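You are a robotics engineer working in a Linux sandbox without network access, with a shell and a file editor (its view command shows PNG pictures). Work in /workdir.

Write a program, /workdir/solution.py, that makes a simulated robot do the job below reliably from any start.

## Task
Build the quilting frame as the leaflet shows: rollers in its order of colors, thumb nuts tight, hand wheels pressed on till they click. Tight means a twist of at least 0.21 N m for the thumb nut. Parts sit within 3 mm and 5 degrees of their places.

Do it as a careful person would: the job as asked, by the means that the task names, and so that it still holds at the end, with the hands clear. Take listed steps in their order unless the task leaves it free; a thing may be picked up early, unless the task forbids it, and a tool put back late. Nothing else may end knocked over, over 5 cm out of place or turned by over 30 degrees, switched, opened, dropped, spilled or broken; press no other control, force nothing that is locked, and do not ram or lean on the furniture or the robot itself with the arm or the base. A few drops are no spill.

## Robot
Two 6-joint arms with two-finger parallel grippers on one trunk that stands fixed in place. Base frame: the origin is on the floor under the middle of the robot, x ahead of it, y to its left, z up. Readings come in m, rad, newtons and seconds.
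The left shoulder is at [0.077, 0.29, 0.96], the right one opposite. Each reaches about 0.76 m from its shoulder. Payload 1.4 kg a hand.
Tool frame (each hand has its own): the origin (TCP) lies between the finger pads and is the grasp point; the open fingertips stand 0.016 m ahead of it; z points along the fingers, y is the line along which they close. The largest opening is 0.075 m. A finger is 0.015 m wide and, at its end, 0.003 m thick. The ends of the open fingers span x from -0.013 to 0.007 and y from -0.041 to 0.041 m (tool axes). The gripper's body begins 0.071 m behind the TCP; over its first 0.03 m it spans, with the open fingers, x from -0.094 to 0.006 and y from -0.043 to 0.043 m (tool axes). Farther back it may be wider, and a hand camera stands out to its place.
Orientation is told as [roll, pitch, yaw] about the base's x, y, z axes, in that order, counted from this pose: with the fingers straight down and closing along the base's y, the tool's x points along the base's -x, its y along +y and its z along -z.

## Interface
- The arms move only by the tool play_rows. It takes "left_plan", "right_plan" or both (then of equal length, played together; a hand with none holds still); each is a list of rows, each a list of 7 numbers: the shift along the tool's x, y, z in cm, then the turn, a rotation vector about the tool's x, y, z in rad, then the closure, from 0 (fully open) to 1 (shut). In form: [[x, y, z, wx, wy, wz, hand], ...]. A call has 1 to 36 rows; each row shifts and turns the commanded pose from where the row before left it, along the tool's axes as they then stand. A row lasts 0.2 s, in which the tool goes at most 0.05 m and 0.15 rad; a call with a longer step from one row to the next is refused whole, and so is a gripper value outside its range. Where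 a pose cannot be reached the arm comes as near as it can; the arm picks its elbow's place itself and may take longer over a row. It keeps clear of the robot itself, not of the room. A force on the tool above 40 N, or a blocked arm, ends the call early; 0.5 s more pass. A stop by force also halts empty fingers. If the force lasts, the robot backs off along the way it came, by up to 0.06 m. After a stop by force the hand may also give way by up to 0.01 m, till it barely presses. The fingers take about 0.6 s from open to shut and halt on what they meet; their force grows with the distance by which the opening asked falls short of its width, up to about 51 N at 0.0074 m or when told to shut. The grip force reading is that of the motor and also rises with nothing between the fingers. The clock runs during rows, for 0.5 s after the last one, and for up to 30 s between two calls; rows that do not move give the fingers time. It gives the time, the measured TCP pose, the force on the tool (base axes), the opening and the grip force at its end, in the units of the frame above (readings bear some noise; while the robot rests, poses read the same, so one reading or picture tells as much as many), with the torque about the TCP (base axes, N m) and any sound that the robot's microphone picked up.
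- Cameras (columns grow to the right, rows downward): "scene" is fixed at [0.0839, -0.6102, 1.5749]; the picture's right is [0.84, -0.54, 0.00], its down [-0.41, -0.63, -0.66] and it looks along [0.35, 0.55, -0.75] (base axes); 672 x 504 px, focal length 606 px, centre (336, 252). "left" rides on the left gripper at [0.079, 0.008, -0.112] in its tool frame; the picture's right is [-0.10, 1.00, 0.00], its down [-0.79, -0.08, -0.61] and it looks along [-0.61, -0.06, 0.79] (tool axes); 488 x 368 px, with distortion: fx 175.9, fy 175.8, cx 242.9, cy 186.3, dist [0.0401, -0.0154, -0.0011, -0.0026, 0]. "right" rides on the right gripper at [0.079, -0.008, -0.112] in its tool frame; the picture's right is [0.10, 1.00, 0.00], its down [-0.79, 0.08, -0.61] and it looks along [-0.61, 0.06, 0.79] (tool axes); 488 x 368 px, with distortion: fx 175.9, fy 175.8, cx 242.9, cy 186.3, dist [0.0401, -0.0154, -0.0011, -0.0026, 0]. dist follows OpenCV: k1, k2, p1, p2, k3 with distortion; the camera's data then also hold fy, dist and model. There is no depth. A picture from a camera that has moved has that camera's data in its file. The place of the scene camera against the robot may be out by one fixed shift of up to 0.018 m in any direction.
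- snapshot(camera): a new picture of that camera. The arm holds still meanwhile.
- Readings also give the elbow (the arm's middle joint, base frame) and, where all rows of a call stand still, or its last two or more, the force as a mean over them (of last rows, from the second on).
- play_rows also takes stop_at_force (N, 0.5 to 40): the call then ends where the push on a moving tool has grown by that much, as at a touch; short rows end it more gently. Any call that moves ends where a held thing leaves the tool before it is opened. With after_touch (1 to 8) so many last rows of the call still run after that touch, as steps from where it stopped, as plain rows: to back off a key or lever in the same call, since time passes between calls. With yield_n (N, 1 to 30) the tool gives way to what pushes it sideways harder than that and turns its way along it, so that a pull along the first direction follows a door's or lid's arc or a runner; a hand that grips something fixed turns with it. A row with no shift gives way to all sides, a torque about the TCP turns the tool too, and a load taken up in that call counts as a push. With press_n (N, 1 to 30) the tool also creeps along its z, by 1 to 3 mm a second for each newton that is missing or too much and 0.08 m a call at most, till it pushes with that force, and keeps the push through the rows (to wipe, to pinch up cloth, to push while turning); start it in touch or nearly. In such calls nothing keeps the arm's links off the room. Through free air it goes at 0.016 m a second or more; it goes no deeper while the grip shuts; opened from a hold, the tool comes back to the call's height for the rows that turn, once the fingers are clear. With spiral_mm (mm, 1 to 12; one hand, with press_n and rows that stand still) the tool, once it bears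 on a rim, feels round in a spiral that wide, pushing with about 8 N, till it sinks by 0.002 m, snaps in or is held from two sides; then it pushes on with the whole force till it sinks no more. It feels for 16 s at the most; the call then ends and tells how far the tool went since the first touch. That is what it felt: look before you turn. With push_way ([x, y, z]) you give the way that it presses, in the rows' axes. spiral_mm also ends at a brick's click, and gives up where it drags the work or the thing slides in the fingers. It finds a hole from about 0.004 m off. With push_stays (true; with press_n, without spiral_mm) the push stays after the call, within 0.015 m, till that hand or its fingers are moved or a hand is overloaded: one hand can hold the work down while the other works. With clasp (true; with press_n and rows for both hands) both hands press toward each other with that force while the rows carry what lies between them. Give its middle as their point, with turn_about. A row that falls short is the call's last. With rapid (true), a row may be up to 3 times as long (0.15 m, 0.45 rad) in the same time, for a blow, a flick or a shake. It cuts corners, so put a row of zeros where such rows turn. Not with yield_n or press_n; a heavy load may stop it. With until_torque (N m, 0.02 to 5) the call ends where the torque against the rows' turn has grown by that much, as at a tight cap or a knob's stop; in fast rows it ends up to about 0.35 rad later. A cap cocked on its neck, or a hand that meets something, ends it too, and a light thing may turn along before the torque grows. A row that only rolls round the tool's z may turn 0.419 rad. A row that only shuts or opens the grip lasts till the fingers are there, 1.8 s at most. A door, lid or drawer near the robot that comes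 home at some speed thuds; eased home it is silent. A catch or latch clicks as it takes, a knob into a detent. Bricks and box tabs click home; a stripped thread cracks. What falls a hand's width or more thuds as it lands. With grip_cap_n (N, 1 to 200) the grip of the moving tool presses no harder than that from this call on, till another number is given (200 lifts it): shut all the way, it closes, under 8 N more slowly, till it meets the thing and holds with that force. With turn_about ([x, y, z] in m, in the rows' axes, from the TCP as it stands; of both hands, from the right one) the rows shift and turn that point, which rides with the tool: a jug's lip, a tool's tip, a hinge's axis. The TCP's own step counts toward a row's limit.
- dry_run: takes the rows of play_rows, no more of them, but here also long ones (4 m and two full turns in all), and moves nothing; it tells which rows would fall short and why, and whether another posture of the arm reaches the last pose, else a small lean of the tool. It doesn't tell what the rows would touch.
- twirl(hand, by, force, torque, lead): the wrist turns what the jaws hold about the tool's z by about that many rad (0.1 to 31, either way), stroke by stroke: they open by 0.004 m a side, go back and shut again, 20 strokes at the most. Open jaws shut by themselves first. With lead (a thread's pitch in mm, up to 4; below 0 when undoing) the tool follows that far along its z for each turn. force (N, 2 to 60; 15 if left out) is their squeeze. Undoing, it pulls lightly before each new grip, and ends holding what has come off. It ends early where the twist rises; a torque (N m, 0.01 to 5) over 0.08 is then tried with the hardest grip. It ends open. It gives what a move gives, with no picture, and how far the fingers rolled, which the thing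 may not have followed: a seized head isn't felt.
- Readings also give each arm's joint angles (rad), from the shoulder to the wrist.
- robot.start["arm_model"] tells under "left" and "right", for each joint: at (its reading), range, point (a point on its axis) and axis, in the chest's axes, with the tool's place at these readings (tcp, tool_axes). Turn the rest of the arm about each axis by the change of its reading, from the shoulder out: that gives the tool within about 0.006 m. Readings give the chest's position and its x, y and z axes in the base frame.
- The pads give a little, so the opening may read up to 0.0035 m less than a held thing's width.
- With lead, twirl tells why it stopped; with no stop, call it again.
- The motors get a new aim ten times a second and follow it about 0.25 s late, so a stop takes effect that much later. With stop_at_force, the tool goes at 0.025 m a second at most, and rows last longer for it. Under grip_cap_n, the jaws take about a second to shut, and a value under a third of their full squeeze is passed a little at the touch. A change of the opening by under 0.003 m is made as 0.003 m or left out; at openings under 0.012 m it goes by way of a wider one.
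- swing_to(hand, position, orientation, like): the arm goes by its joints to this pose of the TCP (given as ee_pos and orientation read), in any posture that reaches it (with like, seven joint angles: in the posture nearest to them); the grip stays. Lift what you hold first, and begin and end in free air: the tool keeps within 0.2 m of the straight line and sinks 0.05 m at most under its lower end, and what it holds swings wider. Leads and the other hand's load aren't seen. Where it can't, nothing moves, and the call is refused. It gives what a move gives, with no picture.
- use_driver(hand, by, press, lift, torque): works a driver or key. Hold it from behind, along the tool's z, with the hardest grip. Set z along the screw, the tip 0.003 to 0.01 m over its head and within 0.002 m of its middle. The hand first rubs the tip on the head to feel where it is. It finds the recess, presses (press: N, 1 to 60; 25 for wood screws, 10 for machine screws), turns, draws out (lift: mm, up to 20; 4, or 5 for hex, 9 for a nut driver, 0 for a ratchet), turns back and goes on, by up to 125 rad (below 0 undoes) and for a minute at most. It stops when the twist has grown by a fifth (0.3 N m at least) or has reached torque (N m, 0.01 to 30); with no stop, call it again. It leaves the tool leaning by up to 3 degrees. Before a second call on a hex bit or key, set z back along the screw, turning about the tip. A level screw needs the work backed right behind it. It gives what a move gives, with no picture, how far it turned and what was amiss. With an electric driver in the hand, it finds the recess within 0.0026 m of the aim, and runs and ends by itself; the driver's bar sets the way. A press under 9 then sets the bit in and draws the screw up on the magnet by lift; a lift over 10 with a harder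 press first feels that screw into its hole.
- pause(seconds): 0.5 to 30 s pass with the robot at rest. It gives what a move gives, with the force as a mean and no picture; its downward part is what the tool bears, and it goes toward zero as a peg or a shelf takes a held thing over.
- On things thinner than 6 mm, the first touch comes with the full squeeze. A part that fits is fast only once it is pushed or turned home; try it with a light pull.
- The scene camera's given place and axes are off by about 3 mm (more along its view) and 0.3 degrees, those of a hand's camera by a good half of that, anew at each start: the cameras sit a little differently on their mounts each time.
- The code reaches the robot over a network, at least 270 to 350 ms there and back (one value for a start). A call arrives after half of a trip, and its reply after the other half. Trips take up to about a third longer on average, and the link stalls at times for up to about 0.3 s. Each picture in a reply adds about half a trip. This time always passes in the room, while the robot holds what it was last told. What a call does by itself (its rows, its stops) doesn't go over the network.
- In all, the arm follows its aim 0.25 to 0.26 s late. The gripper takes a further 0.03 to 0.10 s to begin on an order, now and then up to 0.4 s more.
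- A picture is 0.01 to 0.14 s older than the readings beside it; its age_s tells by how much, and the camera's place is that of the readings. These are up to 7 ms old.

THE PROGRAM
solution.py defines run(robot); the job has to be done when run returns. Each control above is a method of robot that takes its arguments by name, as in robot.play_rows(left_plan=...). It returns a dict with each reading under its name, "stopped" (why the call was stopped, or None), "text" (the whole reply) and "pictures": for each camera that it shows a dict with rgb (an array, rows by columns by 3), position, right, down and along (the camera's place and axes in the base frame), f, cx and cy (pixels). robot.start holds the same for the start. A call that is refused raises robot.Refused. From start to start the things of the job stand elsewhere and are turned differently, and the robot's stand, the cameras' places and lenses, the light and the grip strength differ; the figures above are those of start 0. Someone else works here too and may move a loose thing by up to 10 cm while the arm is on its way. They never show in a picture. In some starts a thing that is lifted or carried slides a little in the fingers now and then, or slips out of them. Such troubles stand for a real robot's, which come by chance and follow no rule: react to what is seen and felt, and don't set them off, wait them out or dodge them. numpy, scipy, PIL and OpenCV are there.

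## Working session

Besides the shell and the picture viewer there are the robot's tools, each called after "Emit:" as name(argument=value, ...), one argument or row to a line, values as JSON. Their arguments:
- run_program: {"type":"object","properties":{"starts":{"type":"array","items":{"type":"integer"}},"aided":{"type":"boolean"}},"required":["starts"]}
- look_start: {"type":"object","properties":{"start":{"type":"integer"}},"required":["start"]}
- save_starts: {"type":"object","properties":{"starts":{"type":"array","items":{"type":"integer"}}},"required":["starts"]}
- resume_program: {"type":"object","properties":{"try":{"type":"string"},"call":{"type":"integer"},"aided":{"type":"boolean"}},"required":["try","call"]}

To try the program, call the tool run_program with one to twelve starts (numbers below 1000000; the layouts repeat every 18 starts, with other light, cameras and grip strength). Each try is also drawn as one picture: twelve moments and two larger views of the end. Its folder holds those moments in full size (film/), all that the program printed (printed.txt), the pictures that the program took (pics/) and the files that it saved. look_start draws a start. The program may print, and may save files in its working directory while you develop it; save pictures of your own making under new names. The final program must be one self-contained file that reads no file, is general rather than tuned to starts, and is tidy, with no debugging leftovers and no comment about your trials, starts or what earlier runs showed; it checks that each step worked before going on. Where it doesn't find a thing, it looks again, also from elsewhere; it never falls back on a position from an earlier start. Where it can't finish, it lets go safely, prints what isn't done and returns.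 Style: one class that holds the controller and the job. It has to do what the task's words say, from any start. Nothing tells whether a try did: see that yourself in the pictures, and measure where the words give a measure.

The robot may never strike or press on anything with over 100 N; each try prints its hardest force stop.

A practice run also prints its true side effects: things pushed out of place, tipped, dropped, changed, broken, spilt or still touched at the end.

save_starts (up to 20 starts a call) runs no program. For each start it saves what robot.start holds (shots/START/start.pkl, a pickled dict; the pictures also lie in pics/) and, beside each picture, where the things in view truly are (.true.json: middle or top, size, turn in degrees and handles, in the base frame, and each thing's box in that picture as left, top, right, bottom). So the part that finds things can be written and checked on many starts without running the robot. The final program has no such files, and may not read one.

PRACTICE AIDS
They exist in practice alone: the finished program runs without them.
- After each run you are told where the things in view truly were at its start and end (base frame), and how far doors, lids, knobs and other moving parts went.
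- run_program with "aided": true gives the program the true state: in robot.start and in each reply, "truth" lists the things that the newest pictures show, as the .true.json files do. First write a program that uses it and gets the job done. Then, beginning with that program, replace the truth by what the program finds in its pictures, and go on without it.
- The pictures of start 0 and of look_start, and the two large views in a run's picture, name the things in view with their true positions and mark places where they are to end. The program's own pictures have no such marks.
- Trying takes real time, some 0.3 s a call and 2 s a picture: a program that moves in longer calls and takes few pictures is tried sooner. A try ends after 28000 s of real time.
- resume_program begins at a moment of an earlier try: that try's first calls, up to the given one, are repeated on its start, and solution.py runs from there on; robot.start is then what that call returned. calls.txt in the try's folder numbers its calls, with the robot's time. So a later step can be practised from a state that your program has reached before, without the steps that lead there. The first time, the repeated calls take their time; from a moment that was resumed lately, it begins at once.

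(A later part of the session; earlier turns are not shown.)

```bash
cd /workdir && cat src/a_geo.py src/b_shapes.py src/d_reach.py
```

```text
"""Builds the quilting frame: cheeks, rollers, cap rails, washers, thumb nuts and hand wheels.

Every thing is a few convex solids. Their outlines are matched to the edges in each picture, and one
Kalman filter holds the places of all things together with the errors of the arms and cameras.
Grasps and paths are chosen by inverse kinematics against a height map of what stands on the table.
"""
import itertools
from contextlib import contextmanager
from types import SimpleNamespace as Bag

import cv2
import numpy as np
from scipy.spatial import ConvexHull
from scipy.spatial.transform import Rotation

MM = 1e-3
DEG = np.pi / 180
TABLE = 0.74
ARMS = ("left", "right")
X, Y, Z = range(3)


# ---------------------------------------------------------------- poses

def frame(R=np.eye(3), p=(0, 0, 0)):
    T = np.eye(4)
    T[:3, :3], T[:3, 3] = R, p
    return T


def shift(x, y, z):
    return frame(p=(x, y, z))


def turn(axis, angle):
    """The rotation about a coordinate axis, for one angle or an array of them."""
    T = np.tile(np.eye(4), np.shape(angle) + (1, 1))
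    i, j = (axis + 1) % 3, (axis + 2) % 3
    T[..., i, i] = T[..., j, j] = np.cos(angle)
    T[..., j, i] = np.sin(angle)
    T[..., i, j] = -T[..., j, i]
    return T


def inv(T):
    return np.linalg.inv(T)


def apply(T, P):
    """Points carried by one pose, or by each of many."""
    moved = np.asarray(P) @ np.swapaxes(T[..., :3, :3], -1, -2)
    return moved + (T[:3, 3] if T.ndim == 2 else T[..., None, :3, 3])


def norm(v):
    return np.linalg.norm(v, axis=-1)


def unit(v):
    return v / np.maximum(norm(v), 1e-12)[..., None]


def nudge(T, d):
    """The pose shifted by d[:3] and turned about its own origin by the rotation vector d[3:]."""
    return frame(Rotation.from_rotvec(d[3:]).as_matrix() @ T[:3, :3], T[:3, 3] + d[:3])


def gap(A, B):
    """The nudge that takes B to A."""
    return np.r_[A[:3, 3] - B[:3, 3], Rotation.from_matrix(A[:3, :3] @ B[:3, :3].T).as_rotvec()]


def between(A, B, count):
    """Evenly spaced poses after A, the last of them B."""
    d = gap(B, A)
    return np.array([nudge(A, d * (i + 1) / count) for i in range(count)])


def heading(T):
    return np.arctan2(T[1, 0], T[0, 0])


def spread(mm, degrees):
    """Standard deviations of a pose; each argument is one number or three."""
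    return np.r_[np.ones(3) * mm * MM, np.ones(3) * degrees * DEG]


# ---------------------------------------------------------------- arms

DOWN = turn(Y, np.pi)
SHOULDER = {"left": shift(0.06, 0.3, 0), "right": shift(0.06, -0.3, 0)}
UPPER_ARM, FOREARM, WRIST, HAND = 0.264, (0.245, 0, 0.06), 0.074, (-0.044, 0, -0.1663)
JOINT_AXES = (Z, Y, Y, Y, X, Z)
JOINT_LOW = np.array([-2.583, -1.535, -1.14, -3.106, -1.535, -2.059])
JOINT_HIGH = np.array([2.583, 2.059, 1.483, -0.035, 1.535, 2.059])
BACKLASH = np.array([0.1, 0, 0, 0.04, 0.09, 0.07]) * DEG
WRIST_SAG = np.array([0, 0, 0, 0.3, 0.8, 0]) * DEG
FRICTION = np.array([0.001, 0.005, 0.003, 0.01, 0.008, 0.01])
STIFFNESS = np.array([350, 350, 350, 40, 30, 10])
STROKE = 0.075


def links(root, angles):
    """The frames of the six joints and of the tool, for one posture or many."""
    steps = ((0, 0, 0), (0.02, 0, 0), (0, 0, UPPER_ARM), FOREARM, (0, 0, -WRIST), (0, 0, 0))
    frames = [root]
    for i, (axis, step) in enumerate(zip(JOINT_AXES, steps)):
        frames.append(frames[-1] @ shift(*step) @ turn(axis, angles[..., i]))
    return frames[1:] + [frames[-1] @ shift(*HAND) @ DOWN]


def posture(root, T, straightest=-np.pi):
    """The joint angles for tool poses; a pose out of reach gives an elbow past its limit, or the straightest asked."""
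    W = inv(root) @ T @ DOWN @ inv(shift(*HAND))
    swing = np.arctan2(W[..., 1, 3], W[..., 0, 3])
    M = turn(Z, -swing) @ W
    pitch = np.arctan2(M[..., 0, 2], M[..., 2, 2])
    out, up = M[..., 0, 3] + WRIST * np.sin(pitch) - 0.02, M[..., 2, 3] + WRIST * np.cos(pitch)
    d, a, b, crook = np.hypot(out, up), UPPER_ARM, norm(FOREARM), np.arctan2(FOREARM[0], FOREARM[2])
    elbow = np.maximum(np.arccos(np.clip((d * d - a * a - b * b) / (2 * a * b), -1, 1)) - crook, straightest)
    shoulder = np.arctan2(out, up) - np.arctan2(b * np.sin(elbow + crook), a + b * np.cos(elbow + crook))
    lean, roll = np.arcsin(np.clip(-M[..., 1, 2], -1, 1)), np.arctan2(M[..., 1, 0], M[..., 1, 1])
    return np.stack([swing, shoulder, elbow, pitch - shoulder - elbow, lean, roll], -1)


def droop(root, angles):
    """How far the hand's weight bends the wrist joints."""
    frames = links(root, angles)
    mass = (frames[-1] @ (-0.04, 0, -0.11, 1))[..., :3]
    torque = [np.sum(np.cross(mass - F[..., :3, 3], (0, 0, -8.8)) * F[..., :3, k], -1)
              for F, k in zip(frames, JOINT_AXES)]
    return WRIST_SAG * np.stack(torque, -1)


def along_pads(T, way):
    """The direction nearest to the way in which the open fingers of a tool pose slip on or off a thing."""
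    return unit(way - T[:3, Y] * (T[:3, Y] @ way))


def pointing(position, yaw, tilt):
    """A tool pose with the fingers tipped forward from straight down."""
    return shift(*position) @ turn(Z, yaw) @ turn(Y, -tilt) @ DOWN


# ---------------------------------------------------------------- shapes

# The tone of each paint against the table's, and how widely it scatters.
PAINTS = {
    "table": ((0, 0, 0), (0.12, 0.03, 0.035)),
    "pine": ((0.01, 0.32, 0.58), (0.13, 0.04, 0.06)),
    "beech": ((-0.1, 0.475, 0.69), (0.17, 0.05, 0.09)),
    "walnut": ((-0.24, 0.44, 0.48), (0.11, 0.06, 0.09)),
    "tape": ((-0.04, 0.33, 1.5), (0.12, 0.06, 0.3)),
    "zinc": ((-0.05, 0.15, 0.25), (0.08, 0.05, 0.07)),
    "black": ((-0.37, 0.11, 0.13), (0.1, 0.05, 0.07)),
    "red": ((-0.27, 1.2, 0.68), (0.12, 0.22, 0.15)),
    "orange": ((-0.28, 1.15, 2.0), (0.16, 0.22, 0.45)),
    "white": ((0.14, 0.15, 0.24), (0.09, 0.03, 0.045)),
    "blue": ((-0.26, -0.53, -0.6), (0.14, 0.14, 0.14)),
    "hole": ((-0.7, 0.55, 0.6), (0.15, 0.15, 0.25)),
    "steel": None, "unknown": None, "robot": None,
}
PAINT = {name: i for i, name in enumerate(PAINTS)}
INKS = {"orange": (-0.35, 0.77, 0.7), "white": (-0.09, 0.03, 0.09), "blue": (-0.42, -0.09, -0.27)}
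COLORS = tuple(INKS)
ROUND = ("washer", "nut", "wheel")

BOARD_TOP, STUD_TOP = 0.018, 0.105
STUD_X, STUD_Y = 0.093, 0.1
CHEEK_HEIGHT, RAIL_HEIGHT, WASHER_HEIGHT, NUT_HEIGHT, WHEEL_HEIGHT = 0.055, 0.014, 0.002, 0.017, 0.018
NOTCHES, NOTCH_DEPTH = (-0.058, 0, 0.058), 0.0125
JOURNAL, LONG_END, SHORT_END = 0.006, -0.125, 0.1122
SLOTS, CRADLE_AXIS, RIB_TOP = (-0.052, 0, 0.052), 0.02, 0.015
LEAFLET_WIDTH, LEAFLET_LENGTH, LEAFLET_LEAN = 0.42, 0.304, 30 * DEG
STRIPES, STRIPE_MIDDLE = np.array([0.031, 0.0487, 0.0665]), -0.1


def hull(corners, paint):
    """A convex solid, without outline."""
    corners = np.array(corners, float)
    shell = ConvexHull(corners)
    planes = shell.equations[np.unique(shell.equations.round(5), axis=0, return_index=True)[1]]
    centre = (corners.min(0) + corners.max(0)) / 2
    return Bag(corners=corners, faces=corners[shell.simplices], planes=planes, paint=PAINT[paint], centre=centre,
               radius=norm(corners - centre).max(), lines=np.zeros((0, 7)), lathe=None)


def line(a, b):
    """Samples of a straight edge: place, direction and length of each."""
    length = norm(b - a)
    count = int(np.ceil(length / 0.002))
    t = (np.arange(count)[:, None] + 0.5) / count
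    return np.c_[a + t * (b - a), np.tile(np.r_[(b - a) / length, length / count], (count, 1))]


def box(x, y, z, paint, T=np.eye(4)):
    corners = apply(T, list(itertools.product(x, y, z)))
    solid = hull(corners, paint)
    pairs = [(i, i | bit) for i in range(8) for bit in (1, 2, 4) if not i & bit and (z[1] - z[0] > MM or i & 1)]
    solid.lines = np.vstack([line(corners[i], corners[j]) for i, j in pairs])
    return solid


def lathe(profile, paint, T=np.eye(4), rims=(0, -1)):
    """A round solid about the z axis of T, from its (height, radius) pairs."""
    def ring(z, r, count):
        a = np.arange(count) * 2 * np.pi / count
        place, way = np.c_[r * np.cos(a), r * np.sin(a), z + 0 * a], np.c_[-np.sin(a), np.cos(a), 0 * a]
        return np.c_[apply(T, place), way @ T[:3, :3].T, np.full(count, 2 * np.pi * r / count)]

    solid = hull(np.vstack([ring(z, r * 1.004, 24)[:, :3] for z, r in profile]), paint)
    solid.lines = np.vstack([solid.lines] + [ring(*profile[i], 48) for i in rims])
    solid.lathe = T, np.vstack([line(np.r_[a, 0], np.r_[b, 0]) for a, b in zip(profile, profile[1:])])
    return solid


def rod(low, high, radius, paint, T=np.eye(4)):
    return lathe([(low, radius), (high, radius)], paint, T)


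def spot(radius, x, z, paint="hole"):
    """The mouth of a bore, as a painted disc."""
    solid = lathe([(z - 0.1 * MM, radius), (z + 0.03 * MM, radius)], paint, shift(x, 0, 0), rims=(1,))
    solid.lathe = None
    return solid


def both(half, middle=0):
    return middle - half, middle + half


def skin(solids, step):
    """Points all over the surface of the solids, about a step apart."""
    points = []
    for a, b, c in np.concatenate([solid.faces for solid in solids]):
        n = int(np.ceil(2 * norm(np.array([b - a, c - a, c - b])).max() / step))
        u, v = np.triu_indices(n + 1)
        points.append(a + u[:, None] / n * (b - a) + (n - v[:, None]) / n * (c - a))
    points = np.vstack(points)
    corners = np.vstack([solid.corners for solid in solids if len(solid.corners) < 20] + [np.zeros((0, 3))])
    return np.vstack([corners, points[np.unique(np.rint(points / step), axis=0, return_index=True)[1]]])


def make_shapes():
    """The solids of each kind of thing. Long things lie along x; a roller's origin is on its axis."""
    stud = [(BOARD_TOP, 0.0029), (STUD_TOP - 0.0025, 0.0029), (STUD_TOP - 0.0006, 0.0022), (STUD_TOP + 0.0004, 0.0006)]
    teeth = np.r_[-0.108, np.ravel([both(0.0066, x) for x in NOTCHES]), 0.108].reshape(-1, 2)
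    sill = CHEEK_HEIGHT - NOTCH_DEPTH
    axle = turn(Y, 90 * DEG)
    shapes = {
        "base": [box(both(0.1124), both(0.1248), (0.005, BOARD_TOP), "pine"),
                 box((-0.1067, -0.0907), both(0.08), (BOARD_TOP, BOARD_TOP + 0.2 * MM), "tape")]
        + [lathe(stud, "steel", shift(x, y, 0), rims=()) for x in both(STUD_X) for y in both(STUD_Y)],
        "cheek": [box(both(0.108), both(0.01), (0, sill), "beech")]
        + [box(x, both(0.01), (sill, CHEEK_HEIGHT), "beech") for x in teeth]
        + [spot(0.0038, x, CHEEK_HEIGHT) for x in both(STUD_X)],
        "rail": [box(both(0.108), both(0.01), (0, RAIL_HEIGHT), "walnut")]
        + [spot(0.0038, x, RAIL_HEIGHT) for x in both(STUD_X)],
        "washer": [rod(0, WASHER_HEIGHT, 0.011, "zinc"), spot(0.0035, 0, WASHER_HEIGHT, "unknown")],
        "nut": [rod(0, 0.006, 0.008, "black"), rod(0.006, NUT_HEIGHT, 0.0133, "black"), spot(0.0031, 0, NUT_HEIGHT)],
        "wheel": [lathe([(0, 0.009), (0.0035, 0.0138), (0.007, 0.0155), (0.015, 0.0155), (0.0178, 0.0145)], "red",
                        rims=range(5))],
        "cradle": [box(both(0.115), both(0.075), (0, 0.005), "pine")]
        + [box(both(0.005, x), both(0.075), (0.005, 0.014), "pine") for x in both(0.1)]
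        + [box(both(0.005, x), both(0.003, y), (0.014, 0.023), "pine")
           for x in both(0.1) for middle in SLOTS for y in both(0.01, middle)],
        "strip": [box(both(0.105), both(0.022), (0, 0.005), "pine"),
                  box(both(0.1), both(0.0025), (0.005, RIB_TOP), "pine")],
        "leaflet": [box((0, 0.001), both(LEAFLET_WIDTH / 2), (0.003, LEAFLET_LENGTH), "white", turn(Y, LEAFLET_LEAN))],
    }
    for color in COLORS:
        shapes[color] = [rod(LONG_END, SHORT_END, JOURNAL, "pine", axle), rod(-0.0888, 0.0888, 0.0115, "pine", axle),
                         rod(-0.0797, 0.0797, 0.0125, color, axle)]
    return shapes


def make_finger(side):
    """One finger with its slide, its pad in the plane y = 0."""
    tip = [(x, y, 0.016) for x in (-0.006, 0.007) for y in (0, 0.003)]
    knuckle = [(-0.026, 0, -0.017), (-0.02, 0.004, -0.017), (0.007, 0, -0.017), (0.007, 0.007, -0.017)]
    root = [(-0.042, 0, -0.045), (-0.078, 0, -0.06), (0.008, 0, -0.06), (0.009, 0.026, -0.058), (-0.078, 0.024, -0.06)]
    slide = list(itertools.product((-0.08, 0.005), (-0.02, 0.024), (-0.075, -0.06)))
    return [hull(np.array(part) * (1, side, 1), "robot") for part in (tip + knuckle, knuckle + root, slide)]


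def resting(solids, roll):
    """The pose of a thing that lies on the table, rolled by this many degrees."""
    T = turn(X, roll * DEG)
    return shift(0, 0, -min(apply(T, solid.corners)[:, 2].min() for solid in solids)) @ T


ROLLS = {"cheek": (0, 90), "rail": (0, 90), "nut": (0, 90, 180), "wheel": (0, 90, 180)}
SHAPES = make_shapes()
SKINS = {kind: skin(solids, 0.006) for kind, solids in SHAPES.items() if kind != "leaflet"}
SIZES = {kind: max(norm(solid.corners[:, :2]).max() for solid in solids) for kind, solids in SHAPES.items()}
MARKS = {kind: solids[:1] for kind, solids in SHAPES.items()}
MARKS.update({color: SHAPES[color][2:] for color in COLORS}, base=SHAPES["base"][:2], nut=SHAPES["nut"][1:2],
             leaflet=[box((0.004, 0.03), both(LEAFLET_WIDTH / 2), (0.006, 0.01), "white")])
ROUGH = {kind: spread((4, 4, 4), 2 if size > 0.05 else 10) for kind, size in SIZES.items()}
ROUGH["leaflet"] = spread(22, 1.5)
LIES = {kind: [resting(solids, roll) for roll in ROLLS.get(kind, (0,))] for kind, solids in SHAPES.items()}
LIES.update(base=[np.eye(4)], leaflet=[np.eye(4)])
RESTS = {kind: [shift(0, 0, CRADLE_AXIS)] * (kind in COLORS) + [shift(0, 0, RIB_TOP)] * (kind == "washer") + poses
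         for kind, poses in LIES.items()}
FINGERS = {side: make_finger(side) for side in (-1, 1)}
PALM = [box((-0.094, 0.006), both(0.043), (-0.088, -0.071), "robot"),
        rod(-0.2, -0.088, 0.03, "robot", shift(-0.044, 0, 0))]
LENS = [box(both(0.013), both(0.013, 0), (-0.026, 0), "robot", shift(0.079, 0, -0.112) @ turn(Y, -38 * DEG)),
        box((-0.02, 0.085), both(0.008), (-0.13, -0.117), "robot")]
TRUNK = [box((-0.2, 0.09), both(0.16), (0, 1.5), "robot")]
LIMBS = {1: [box(both(0.04), both(0.04), (-0.04, UPPER_ARM + 0.04), "robot")],
         2: [box((-0.04, 0.06), both(0.045), (-0.04, 0.09), "robot"),
             box((0.03, 0.28), both(0.035), (0.025, 0.095), "robot")],
         3: [box((-0.033, 0.09), both(0.032), (-0.106, -0.04), "robot"),
             box(both(0.033), both(0.035), (-0.04, 0.033), "robot")]}


# ---------------------------------------------------------------- grasps and free space

def grasps(width, height, ahead, places=(0,), flips=(0,), tilts=(0, 55)):
    """Tool poses in a thing's frame: the fingers cross its middle plane at the height and reach ahead beyond that."""
    options = list(itertools.product(places, flips, np.arange(tilts[0], tilts[1] + 1, 5) * DEG))
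    poses = [pointing((x, 0, height(tilt)), flip, tilt) @ shift(0, 0, ahead - FINGERTIP) for x, flip, tilt in options]
    cost = [0.25 * tilt ** 2 + 4 * abs(x) for x, _, tilt in options]
    return Bag(width=width, poses=np.array(poses), cost=np.array(cost))


def low_grasps(width, floor, ahead, **more):
    """Grasps whose lowest corner stays at the floor height."""
    return grasps(width, lambda tilt: floor + ahead * np.cos(tilt) + 0.007 * abs(np.sin(tilt)), ahead, **more)


FINGERTIP = 0.016
GRASPS = {
    "cheek": grasps(0.02, lambda tilt: 0.036, 0.012, places=(-0.03, 0, 0.03)),
    "rail": low_grasps(0.02, 0.003, 0.006, places=(-0.04, -0.02, 0, 0.02, 0.04), tilts=(0, 45)),
    "washer": grasps(0.022, lambda tilt: 0.001, 0.005),
    "nut": low_grasps(0.0266, 0.0035, 0.006),
    "wheel": low_grasps(0.0306, 0.003, 0.005, tilts=(-30, 55)),
}
BACKING = grasps(0, lambda tilt: 0, 0, tilts=(-30, 45))
TWINS = {"cheek": turn(Z, np.array([0, np.pi])), "rail": turn(Z, np.array([0, np.pi]))}
for name in ROUND:
    TWINS[name] = turn(Z, np.arange(0, 360, 10) * DEG)
for name in COLORS:
    GRASPS[name] = grasps(0.025, lambda tilt: 0, 0.006, places=(-0.04, -0.02, 0, 0.02, 0.04), flips=(0, np.pi), tilts=(0, 45))
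    TWINS[name] = turn(X, np.arange(-50, 51, 10) * DEG)


def padded(solids, step, margin):
    """Surface points, each with the distance that it likes to keep from other things."""
    points = skin(solids, step)
    return np.c_[points, np.full(len(points), margin)]


FINGER_SKINS = {side: np.vstack([padded(solids[:1], 0.005, 0.005), padded(solids[1:], 0.011, 0.009)])
                for side, solids in FINGERS.items()}
HAND_SKIN = np.vstack([padded(PALM, 0.013, 0.012), padded(LENS, 0.008, 0.01)])
LIMB_SKINS = {i: padded(solids, 0.035, 0.025) for i, solids in LIMBS.items()}
ELBOW_ROOM = np.array([0.2, 0.2, 0.35, 0.15, 0.2, 0.15])


def clearance(points, bodies, most=0.04):
    """The distance of each point from the table's plane and the nearest body; never overrated."""
    distance = np.minimum(points[:, 2] - TABLE, most)
    low = np.flatnonzero(points[:, 2] < TABLE + 0.15)
    for T, solids in bodies:
        corners = apply(T, np.vstack([solid.corners for solid in solids]))
        first, last = corners.min(0) - most, corners.max(0) + most
        near = low if last[2] < TABLE + 0.15 else np.arange(len(points))
        for k in (Y, X, Z):
            near = near[np.abs(points[near, k] - (first[k] + last[k]) / 2) < (last[k] - first[k]) / 2]
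        local = apply(inv(T), points[near])
        for solid in solids:
            close = norm(local - solid.centre) < solid.radius + most
            depth = (local[close] @ solid.planes[:, :3].T + solid.planes[:, 3]).max(1)
            distance[near[close]] = np.minimum(distance[near[close]], depth)
    return distance


def room(root, angles, opening, bodies, load=np.zeros((0, 4)), extra=0):
    """For each posture, the least distance of arm and load from the bodies, as a share of the distance liked."""
    frames = links(root, angles)
    hand = np.vstack([HAND_SKIN, load] + [s + (0, side * opening / 2, 0, 0) for side, s in FINGER_SKINS.items()])
    parts = [(frames[-1], hand)] + [(frames[i], points) for i, points in LIMB_SKINS.items()]
    points = np.concatenate([apply(T, part[:, :3]) for T, part in parts], 1)
    liked = np.concatenate([part[:, 3] for _, part in parts]) + extra
    return (clearance(points.reshape(-1, 3), bodies).reshape(len(angles), -1) / liked).min(1)


def comfort(angles):
    """How far the postures keep from the joints' limits, as a share of what is liked."""
    return (np.minimum(angles - JOINT_LOW, JOINT_HIGH - angles) / ELBOW_ROOM).min(-1)


def levers(root, angles, point, force, torque=0):
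    """The torque that each joint gives for a force at a point and a torque, for one posture or many."""
    return np.stack([np.sum((np.cross(point - F[..., :3, 3], force) + torque) * F[..., :3, k], -1)
                     for F, k in zip(links(root, angles), JOINT_AXES)], -1)


def longest_run(good):
    """The length and first index of the longest run of true values round a circle."""
    lengths = [np.argmin(np.r_[np.roll(good, -i), False]) for i in range(len(good))]
    return max(lengths), int(np.argmax(lengths))


HOVER, LOW_HOVER = 0.07, 0.035
GRASP_GAP, RELEASE_GAP, TURNING_GAP = 0.007, 0.005, 0.009
UP, RIGHT = np.array([0.0, 0, 1]), np.array([0.0, -1, 0])


# ---------------------------------------------------------------- the job

INVENTORY = ({"base": 1}, {"leaflet": 1, "orange": 1, "blue": 1, "cheek": 2, "rail": 2},
             {"cradle": 1, "white": 1, "strip": 1, "wheel": 3, "nut": 4, "washer": 4})
PARTS = ("base", "cheek", *COLORS, "rail", "washer", "nut", "wheel")
HOLDERS = {"washer": ("strip", (0.11, 0.008), [shift(x, 0, RIB_TOP) for x in (-0.081, -0.027, 0.027, 0.081)]),
           "white": ("cradle", (0.03, 0.07), [shift(0, y, CRADLE_AXIS) for y in SLOTS])}
CHEEK_TOP = BOARD_TOP + CHEEK_HEIGHT
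RAIL_TOP = CHEEK_TOP + RAIL_HEIGHT
AXLE_HEIGHT = CHEEK_TOP - NOTCH_DEPTH + JOURNAL
STUDS = list(itertools.product((STUD_X, -STUD_X), (STUD_Y, -STUD_Y)))
THREAD, PITCH, TIGHT = 0.006, 0.001, 0.21
BORE = 0.014


def fitting(kind, seat, entry, steps, short=0, way=UP):
    """A part's seat on the base and the poses that lead there.

    The part meets the frame at the distance entry along the way, and is let go short of the seat. Each step is that
    distance, a shift to the left (all in mm) and a roll in degrees that lifts the part's left end.
    """
    def pose(out, aside=0, roll=0):
        return nudge(seat, np.r_[(out * way - aside * RIGHT) * MM, roll * DEG, 0, 0])

    first = np.atleast_1d(steps[0])
    return Bag(kind=kind, seat=seat, way=way, goal=pose(short), entry=entry * MM, rise=(entry - short + 20) * MM * way,
               approach=[pose(first[0] + out, *first[1:]) for out in (15, 7, 3)],
               steps=[pose(*np.atleast_1d(step)) for step in steps], thing=None, done=False)


def make_stages(colors):
    """The leaflet's steps; those of one stage are done with the frame at one stand.

    A roller dips its left end between the cheeks and slides up to the left one, so that its right end clears too.
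    A rail leans outward on its studs to pass the ends of the rollers.
    """
    cheeks = [fitting("cheek", shift(0, y, BOARD_TOP), 87, [92, 89, 86, 83, 79, 70, 50, 30, 12, 4, -1])
              for y in (STUD_Y, -STUD_Y)]
    rollers = [fitting(color, shift(x, 0, AXLE_HEIGHT) @ turn(Z, 90 * DEG), 18,
                       [(26, -3, -3), (22, -3, -3), (18, -3, -3), (14, -3, -3), (14, 3, -3), (10, 3, -2), (5, 0, -1), (1, -1), (-1, -1)])
               for color, x in zip(colors, NOTCHES)]
    rails = [fitting("rail", shift(0, side * STUD_Y, CHEEK_TOP), 32,
                     [37, 34, 31, 28, 24, *((out, 4.5 * side) for out in (14, 7, 2, -1.5)), -1.5]) for side in (1, -1)]
    washers = [fitting("washer", shift(x, y, RAIL_TOP), 18, [23, 20, 17, 14, 11, 8], short=8) for x, y in STUDS]
    nuts = [fitting("nut", shift(x, y, RAIL_TOP + WASHER_HEIGHT), 16, [21, 18, 15, 12, 8, 4], short=6) for x, y in STUDS]
    wheels = [fitting("wheel", shift(x, LONG_END + BORE, AXLE_HEIGHT) @ turn(X, 90 * DEG), 14, [18, 15, 13, 10, 7, 3], way=RIGHT)
              for x in NOTCHES[::-1]]
    return [cheeks, rollers, rails + washers, nuts[::2], nuts[1::2], wheels]
```

```bash
cd /workdir && cat src/h_handling.py src/i_job.py
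```

```text
    # ------------------------------------------------------------ choosing grasps

    def judge(self, arm, tools, rise, opening=0, bodies=None):
        """The merit, up to 1, of tool poses that are reached from the rise; a level push should spare the wrist."""
        angles, above = (self.angles_for(arm, poses) for poses in (tools, shift(*rise) @ tools))
        merit = np.minimum(np.minimum(comfort(angles), comfort(above)), 1)
        good = merit > 0.15
        if bodies and good.any():
            merit[good] = np.minimum(merit[good], room(arm.root.T, posture(arm.root.T, tools[good]), opening, bodies) / 0.7)
        strain = levers(arm.root.T, angles, tools[..., :3, 3], unit(np.array(rise)) * (1, 1, 0))[..., 3:]
        askew = tools[..., :3, Y] @ unit(np.array(rise))
        return merit - 0.02 * (angles[..., 4] ** 2 + angles[..., 5] ** 2) - 4 * np.abs(strain).max(-1) - 0.2 * askew ** 2

    def rate(self, arm, kind, T, rise=HOVER * UP, spare=GRASP_GAP, bodies=None):
        """The merit of each grasp on each twin of a thing at this pose."""
        tools, width = T @ TWINS[kind] @ GRASPS[kind].poses[:, None], GRASPS[kind].width
        merit = self.judge(arm, tools, rise, width + 2 * spare, bodies and bodies + [(T, SHAPES[kind])])
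        if bodies and kind == "washer":
            merit = np.minimum(merit, self.judge(arm, tools, rise, width, bodies))
        return merit

    def plan_carry(self, kind, start, goal, rise, bodies, arms, free=False):
        """The arm and grasp that best take a thing from one pose to another, where there may be nothing in the way."""
        plans = []
        for arm in arms:
            taking = self.rate(arm, kind, start, bodies=bodies)
            if taking.max() > 0.15:
                giving = self.rate(arm, kind, goal, rise, RELEASE_GAP, None if free else bodies)
                merit = np.minimum(taking.max(1), giving.max(1))
                i = np.argmax(merit - GRASPS[kind].cost + 0.2 * (taking.max(1) + giving.max(1)))
                plans.append(Bag(arm=arm, merit=merit[i], grasp=GRASPS[kind].poses[i],
                                 start=TWINS[kind][taking[i].argmax()], goal=TWINS[kind][giving[i].argmax()]))
        return max(plans, key=lambda plan: plan.merit, default=Bag(merit=-1))

    def free_places(self, thing):
        """Poses in which the thing could rest on the table, clear of all else."""
        kind, bodies = thing.kind, self.obstacles([thing])
        yaws = (0,) if SIZES[kind] < 0.05 else np.arange(0, 360 if kind in COLORS else 180, 45) * DEG
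        lifted = [(shift(0, 0, 0.03) @ T, solids) for T, solids in bodies]
        for x, y, yaw, rest in itertools.product(self.table.near + np.array([0.045, 0.09, 0.14, 0.2]),
                                                 np.arange(-0.36, 0.37, 0.06), yaws, LIES[kind][:1]):
            T = self.table.T @ shift(x, y, 0) @ turn(Z, yaw) @ rest
            points = apply(T, SKINS[kind][::3])
            on_table = apply(inv(self.table.T), points)[:, 0].min() > self.table.near + 0.015
            if on_table and clearance(points + 0.03 * UP, lifted).min() > 0.022:
                yield T

    def plan_stopover(self, thing, goal, rise):
        """The place on the table from which a thing gets on best, with a new grasp or the other hand."""
        kind, bodies = thing.kind, self.obstacles([thing])
        places = list(self.free_places(thing))

        def merits(T, *more):
            return np.concatenate([self.rate(arm, kind, T, *more, bodies=bodies).max(1) - 0.5 * GRASPS[kind].cost
                                   for arm in self.arms.values()])

        table = np.array([merits(T) for T in places] + [merits(goal, rise, RELEASE_GAP)])
        value = np.minimum(table, table[-1]).max(1)[:-1]
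        value = np.maximum(value, np.minimum(np.minimum(table[:-1, None], table[:-1]).max(2), value).max(1) - 0.15)
        first = np.minimum(table[:-1], merits(self.pose(thing))).max(1)
        gaps = np.array(places)[:, :3, 3] - self.pose(thing)[:3, 3]
        best = np.argmax(np.minimum(first, value) + 0.1 * (first + value) - 0.3 * norm(gaps))
        return places[best], min(first[best], value[best])

    # ------------------------------------------------------------ taking and setting down

    def step(self, arm, T):
        if not self.steer(arm, T):
            raise Trouble(f"the {arm.name} hand was stopped: {self.reply['stopped']}")

    def sight(self, arm, thing):
        """Makes sure that the thing still lies where the hand is about to take it."""
        before = self.pose(thing)
        self.loosen(thing, spread(2.5, 1.5) * RESTING * (thing.seat is None))
        self.look(arm)
        if thing.shown > 5 and thing.match < 0.3 and thing.seat is None:
            thing.lost = True
            raise Trouble(f"the {thing.kind} is no longer in its place")
        if norm(gap(self.pose(thing), before)[:3]) > 0.008 and thing.seat is None:
            raise Trouble(f"the {thing.kind} has moved")

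    def reach_for(self, thing, plan, hover=HOVER):
        """Brings the open fingers round the thing as planned."""
        arm, way = plan.arm, along_pads(self.pose(thing) @ plan.start @ plan.grasp, UP)

        def target(height):
            return shift(*way * height / way[Z]) @ self.pose(thing) @ plan.start @ plan.grasp

        self.travel(arm, target(hover), GRASPS[thing.kind].width + 2 * GRASP_GAP)
        self.sight(arm, thing)
        top = apply(self.pose(thing), SKINS[thing.kind])[:, 2].max()
        above = top + 0.004 - apply(target(0), FINGER_SKINS[1][:, :3])[:, 2].min()
        arm.way_out = hover * way
        self.glide(arm, target(above + 0.008))
        self.step(arm, target(above))
        self.sight(arm, thing)
        for height in (0.5 * above, 0):
            self.step(arm, target(height))
        if gap(self.pose(arm.tool), target(0))[Z] > 0.006:
            raise Trouble(f"the fingers do not get down beside the {thing.kind}")

    def grips(self, arm, thing):
        return abs(arm.opening - GRASPS[thing.kind].width + 0.0015) < 0.003

    def take(self, thing, plan):
        """Grips the thing as planned and lifts it."""
        arm = plan.arm
        self.park(self.other(arm))
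        self.reach_for(thing, plan)
        self.set_jaws([(arm, 0)])
        if not self.grips(arm, thing):
            self.loosen(thing, ROUGH[thing.kind] * RESTING)
            raise Trouble(f"the fingers shut to {arm.opening:.4f} m on the {thing.kind}")
        arm.way_out = max(HOVER, (STUD_TOP + 0.02 - thing.T[2, 3]) * (thing.parent is self.base)) * UP
        held = inv(self.pose(arm.tool)) @ self.pose(thing) @ plan.start
        self.attach(thing, arm.lens, spread(0.8, 1), self.pose(arm.tool) @ self.centred(held, thing.kind))
        arm.held, thing.seat = thing, None
        self.withdraw([arm])
        self.look_at_held(arm)

    @staticmethod
    def centred(held, kind):
        """A thing's pose in the tool's frame once the fingers have squared it between them."""
        axis = held[:3, Z] if kind in ROUND else held[:3, X]
        held = nudge(held, np.r_[0, -held[1, 3], 0, np.cross(axis, unit(axis * (1, 0, 1)))])
        if kind in ("cheek", "rail"):
            held = nudge(held, np.r_[0, 0, 0, np.cross(held[:3, Z], unit(held[:3, Z] * (1, 0, 1)))])
        return held

    def look_at_held(self, arm, slide=1):
        """Looks through the hand's camera, allowing that what it holds has slid along the pads."""
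        thing, pads = arm.held, arm.lens.T[:3, :3].T
        if not self.grips(arm, thing):
            raise Trouble(f"the {thing.kind} has slipped from the fingers")
        self.loosen(thing, slide * spread((1, 0.1, 1), (0.1, 1.5, 0.1)), pads)
        view = self.look(arm)
        if thing.shown > 8 and thing.match < 0.35 and slide > 1:
            before = self.remember()
            self.loosen(thing, spread((5, 0.3, 5), (0.5, 10, 0.5)), pads)
            self.study(view)
            if thing.match < 0.6:
                self.restore(*before)
        return view

    def tool_for(self, arm, T):
        """The tool's pose that brings what it holds to T."""
        return T @ inv(arm.lens.T @ arm.held.T)

    def release(self, arm, parent=None, T=None):
        thing = arm.held
        self.attach(thing, parent, spread(1.5, 1.5) * RESTING, T)
        arm.held, arm.way_out = None, 0.05 * along_pads(self.pose(arm.tool), arm.way_out)
        self.set_jaws([(arm, GRASPS[thing.kind].width + 2 * RELEASE_GAP)])
        self.withdraw([arm])

    def set_down(self, arm, T):
        """Lays what the hand holds on the table in this pose."""
        thing = arm.held
        self.travel(arm, shift(0, 0, 0.03) @ self.tool_for(arm, T))
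        self.look_at_held(arm)
        arm.way_out = HOVER * UP
        for height in (0.012, 0.004, -0.001):
            self.step(arm, shift(0, 0, height) @ self.tool_for(arm, T))
        self.release(arm, None, shift(*gap(self.pose(thing), T)[:2], 0) @ T)
        self.sight(arm, thing)

    # ------------------------------------------------------------ the survey

    def search_for(self, kind, views):
        """Looks in the pictures for the lost things of a kind, in their holder if they have one."""
        lost = [thing for thing in self.all_of(kind) if thing.lost]
        holder, extent, places = HOLDERS.get(kind, (None, None, ()))
        holders = [thing.T for thing in self.all_of(holder) if not thing.lost]
        if lost and kind == "cradle":
            self.find_cradle(lost[0], views)
        elif lost and holders:
            self.find(lost, views, RESTS[kind][:1], (holders[0], extent), [holders[0] @ T for T in places])
        elif lost and kind != "washer":
            self.find(lost, views, RESTS[kind][:1])

    def survey(self):
        """Finds the table and all that is on it, and learns the robot's errors on the way."""
        for group in INVENTORY:
            for kind, count in group.items():
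                for _ in range(count):
                    self.add_thing(kind, np.eye(4), SLACK)
        (self.base,), (leaflet,) = self.all_of("base"), self.all_of("leaflet")
        views = [self.snap()]
        self.find_table(views)
        self.table.fence.append(box((self.table.near + 0.32, 1), (-0.4, 0.3), (0, 0.3), "unknown"))
        for yaws in ((-20, 15, -20, 20, -15, 10), (20, -20, 20, -15, 25, -20, 30), (0, -40, 40, -40, 0)):
            views += self.sweep(np.array(yaws) * DEG)
            for group in INVENTORY:
                for kind in group:
                    self.search_for(kind, views)
                self.calibrate(views)
            if not any(thing.lost for thing in self.things):
                break
        if self.base.lost or leaflet.lost:
            raise Trouble("the base or the leaflet is not to be found")
        self.home = self.pose(self.base)
        sheet = inv(self.table.T) @ leaflet.T @ shift(-0.004, 0, 0) @ turn(Y, LEAFLET_LEAN)
        self.table.fence[-1] = box((0, 0.1), both(LEAFLET_WIDTH / 2 + 0.01), (0, LEAFLET_LENGTH + 0.01), "unknown", sheet)
        self.table.backdrop.append(self.table.fence[-1])
        leaflet.lost = True
        self.stages = make_stages(self.read_leaflet(leaflet.T, views))

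    def read_leaflet(self, T, views):
        """The rollers' colors, from the tape on, as the leaflet's view from above shows them against its paper."""
        sheet, readings = T @ turn(Y, LEAFLET_LEAN - 90 * DEG), []
        for _ in range(4):
            for view, offset in itertools.product(views, np.arange(-8, 9, 2) * MM):
                pixels = plane_pixels(view, sheet, STRIPES + offset, STRIPE_MIDDLE + np.arange(-16, 80, 2) * MM)
                tones = cv2.remap(view.tone, pixels, None, cv2.INTER_LINEAR)
                inks = np.median(tones[:, :17], 1) - np.median(tones[:, 34:], (0, 1))
                readings += [(norm(inks - [INKS[color] for color in order]).max(), order)
                             for order in itertools.permutations(COLORS)]
            self.say("LEAFLET", sorted(readings)[0], min(r for r in readings if r[1] != min(readings)[1]))  # DEV
            if min(readings)[0] < 0.25:
                return min(readings)[1]
            views = [self.study(self.view_of(apply(T, (-0.05, STRIPE_MIDDLE, 0)), distance=0.25))]
        raise Trouble("the leaflet cannot be read")

    # ------------------------------------------------------------ drawing the frame into reach

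    def loose(self, kind):
        return [thing for thing in self.all_of(kind) if not thing.lost and thing.seat is None]

    def frame_parts(self):
        return [thing for thing in self.things if thing is self.base or thing.parent is self.base]

    def stands(self):
        """The poses to which the frame can slide without touching anything or leaving the table."""
        now = self.pose(self.base)
        rim = skin(SHAPES["base"][:1], 0.012)
        rim = rim[np.any(np.abs(rim[:, :2]) > (0.11, 0.122), 1)] + (0, 0, 0.01)
        bodies = [(shift(0, 0, 0.01) @ T, solids) for T, solids in self.obstacles(self.frame_parts())]
        least = min(0.012, clearance(apply(now, rim), bodies).min() - MM)
        middle = apply(inv(self.table.T), self.home[:3, 3])
        for x, y, yaw in itertools.product(np.arange(-0.09, 0.01, 0.015), (0.02, 0, -0.02, -0.04, -0.07, -0.1),
                                           (26, 18, 9, 0, -9, -18, -24)):
            T = self.table.T @ shift(*(middle + (x, y, 0))) @ turn(Z, yaw * DEG)
            points = apply(between(now, T, 7), rim)
            inside = apply(inv(self.table.T), points[-1])[:, 0].min() > self.table.near
            if inside and clearance(points.reshape(-1, 3), bodies).min() > least:
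                yield T

    def best_stand(self, fittings, favored):
        """Where the frame should stand for the arms to reach all these fittings with ease."""
        takings = {}
        for kind, arm in itertools.product({fitting.kind for fitting in fittings}, self.arms.values()):
            merits = [self.rate(arm, kind, self.pose(t), bodies=self.obstacles([t])).max(1) for t in self.loose(kind)]
            takings[kind, arm.name] = np.maximum(np.mean(np.clip(merits or [1], 0, 1), 0), 0.4 * (kind == "wheel"))

        def ease(T):
            merits = []
            for f in fittings:
                givings = {name: self.rate(arm, f.kind, T @ f.goal, T[:3, :3] @ f.rise) for name, arm in self.arms.items()}
                merits.append(max(np.max(np.minimum(takings[f.kind, name], giving.max(1)) - 0.5 * GRASPS[f.kind].cost)
                                  for name, giving in givings.items()))
                if f.kind == "nut":
                    merits[-1] = min(3 * merits[-1], 2 * self.plan_strokes(T @ f.seat).merit)
            return (min(merits) + np.mean(merits)) / 2

        options = [(ease(T) - 0.1 - norm(gap(T, favored) * (1, 1, 1, 0, 0, 0.2)), T) for T in self.stands()]
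        self.options = options + [(ease(favored), favored)]  # DEV
        return max([(ease(favored), favored)] + options, key=lambda option: option[0])[1]

    def slide_frame(self, goal):
        """Takes the frame by its sides and slides it to the goal; the soft arms are led on by what they lag."""
        now, plans = self.pose(self.base), []
        if norm(gap(goal, now) * (1, 1, 1, 0, 0, 0.15)) < 0.015:
            return
        for arm, side in zip(self.arms.values(), (1, -1)):
            part = max((t for t in self.all_of("cheek", "rail") if t.seat is not None and side * t.T[1, 3] > 0),
                       key=lambda t: t.T[2, 3])
            plan = self.plan_carry(part.kind, now @ part.T, goal @ part.T, HOVER * UP, self.obstacles([part]), [arm], True)
            if plan.merit < 0.2:
                return
            plans.append((part, plan))
        arms = [plan.arm for _, plan in plans]
        for part, plan in plans:
            self.reach_for(part, plan)
        self.set_jaws([(arm, 0) for arm in arms])
        start = now = self.pose(self.base)
        holds = [inv(now) @ self.pose(arm.tool) for arm in arms]
        aim = goal
        for _ in range(2):
            way = between(start, aim, int(norm(gap(aim, start) * (1, 1, 1, 0, 0, 0.15)) / 0.008) + 1)
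            if not self.play([(arm, self.angles_for(arm, way @ hold)) for arm, hold in zip(arms, holds)], 0.012, 2):
                break
            lag = np.mean([gap(goal, self.pose(arm.tool) @ inv(hold)) for arm, hold in zip(arms, holds)], 0)
            start, aim = aim, nudge(aim, 0.8 * lag * (1, 1, 0, 0, 0, 1))
        self.relax(arms)
        moved = np.mean([gap(self.pose(arm.tool) @ inv(hold), now) for arm, hold in zip(arms, holds)], 0)
        self.attach(self.base, None, spread(3, 1.5) * RESTING, nudge(now, moved * (1, 1, 0, 0, 0, 1)))
        self.set_jaws([(arm, 0.02 + 2 * GRASP_GAP) for arm in arms])
        self.withdraw(arms)
        for arm in arms:
            self.look(arm)
```

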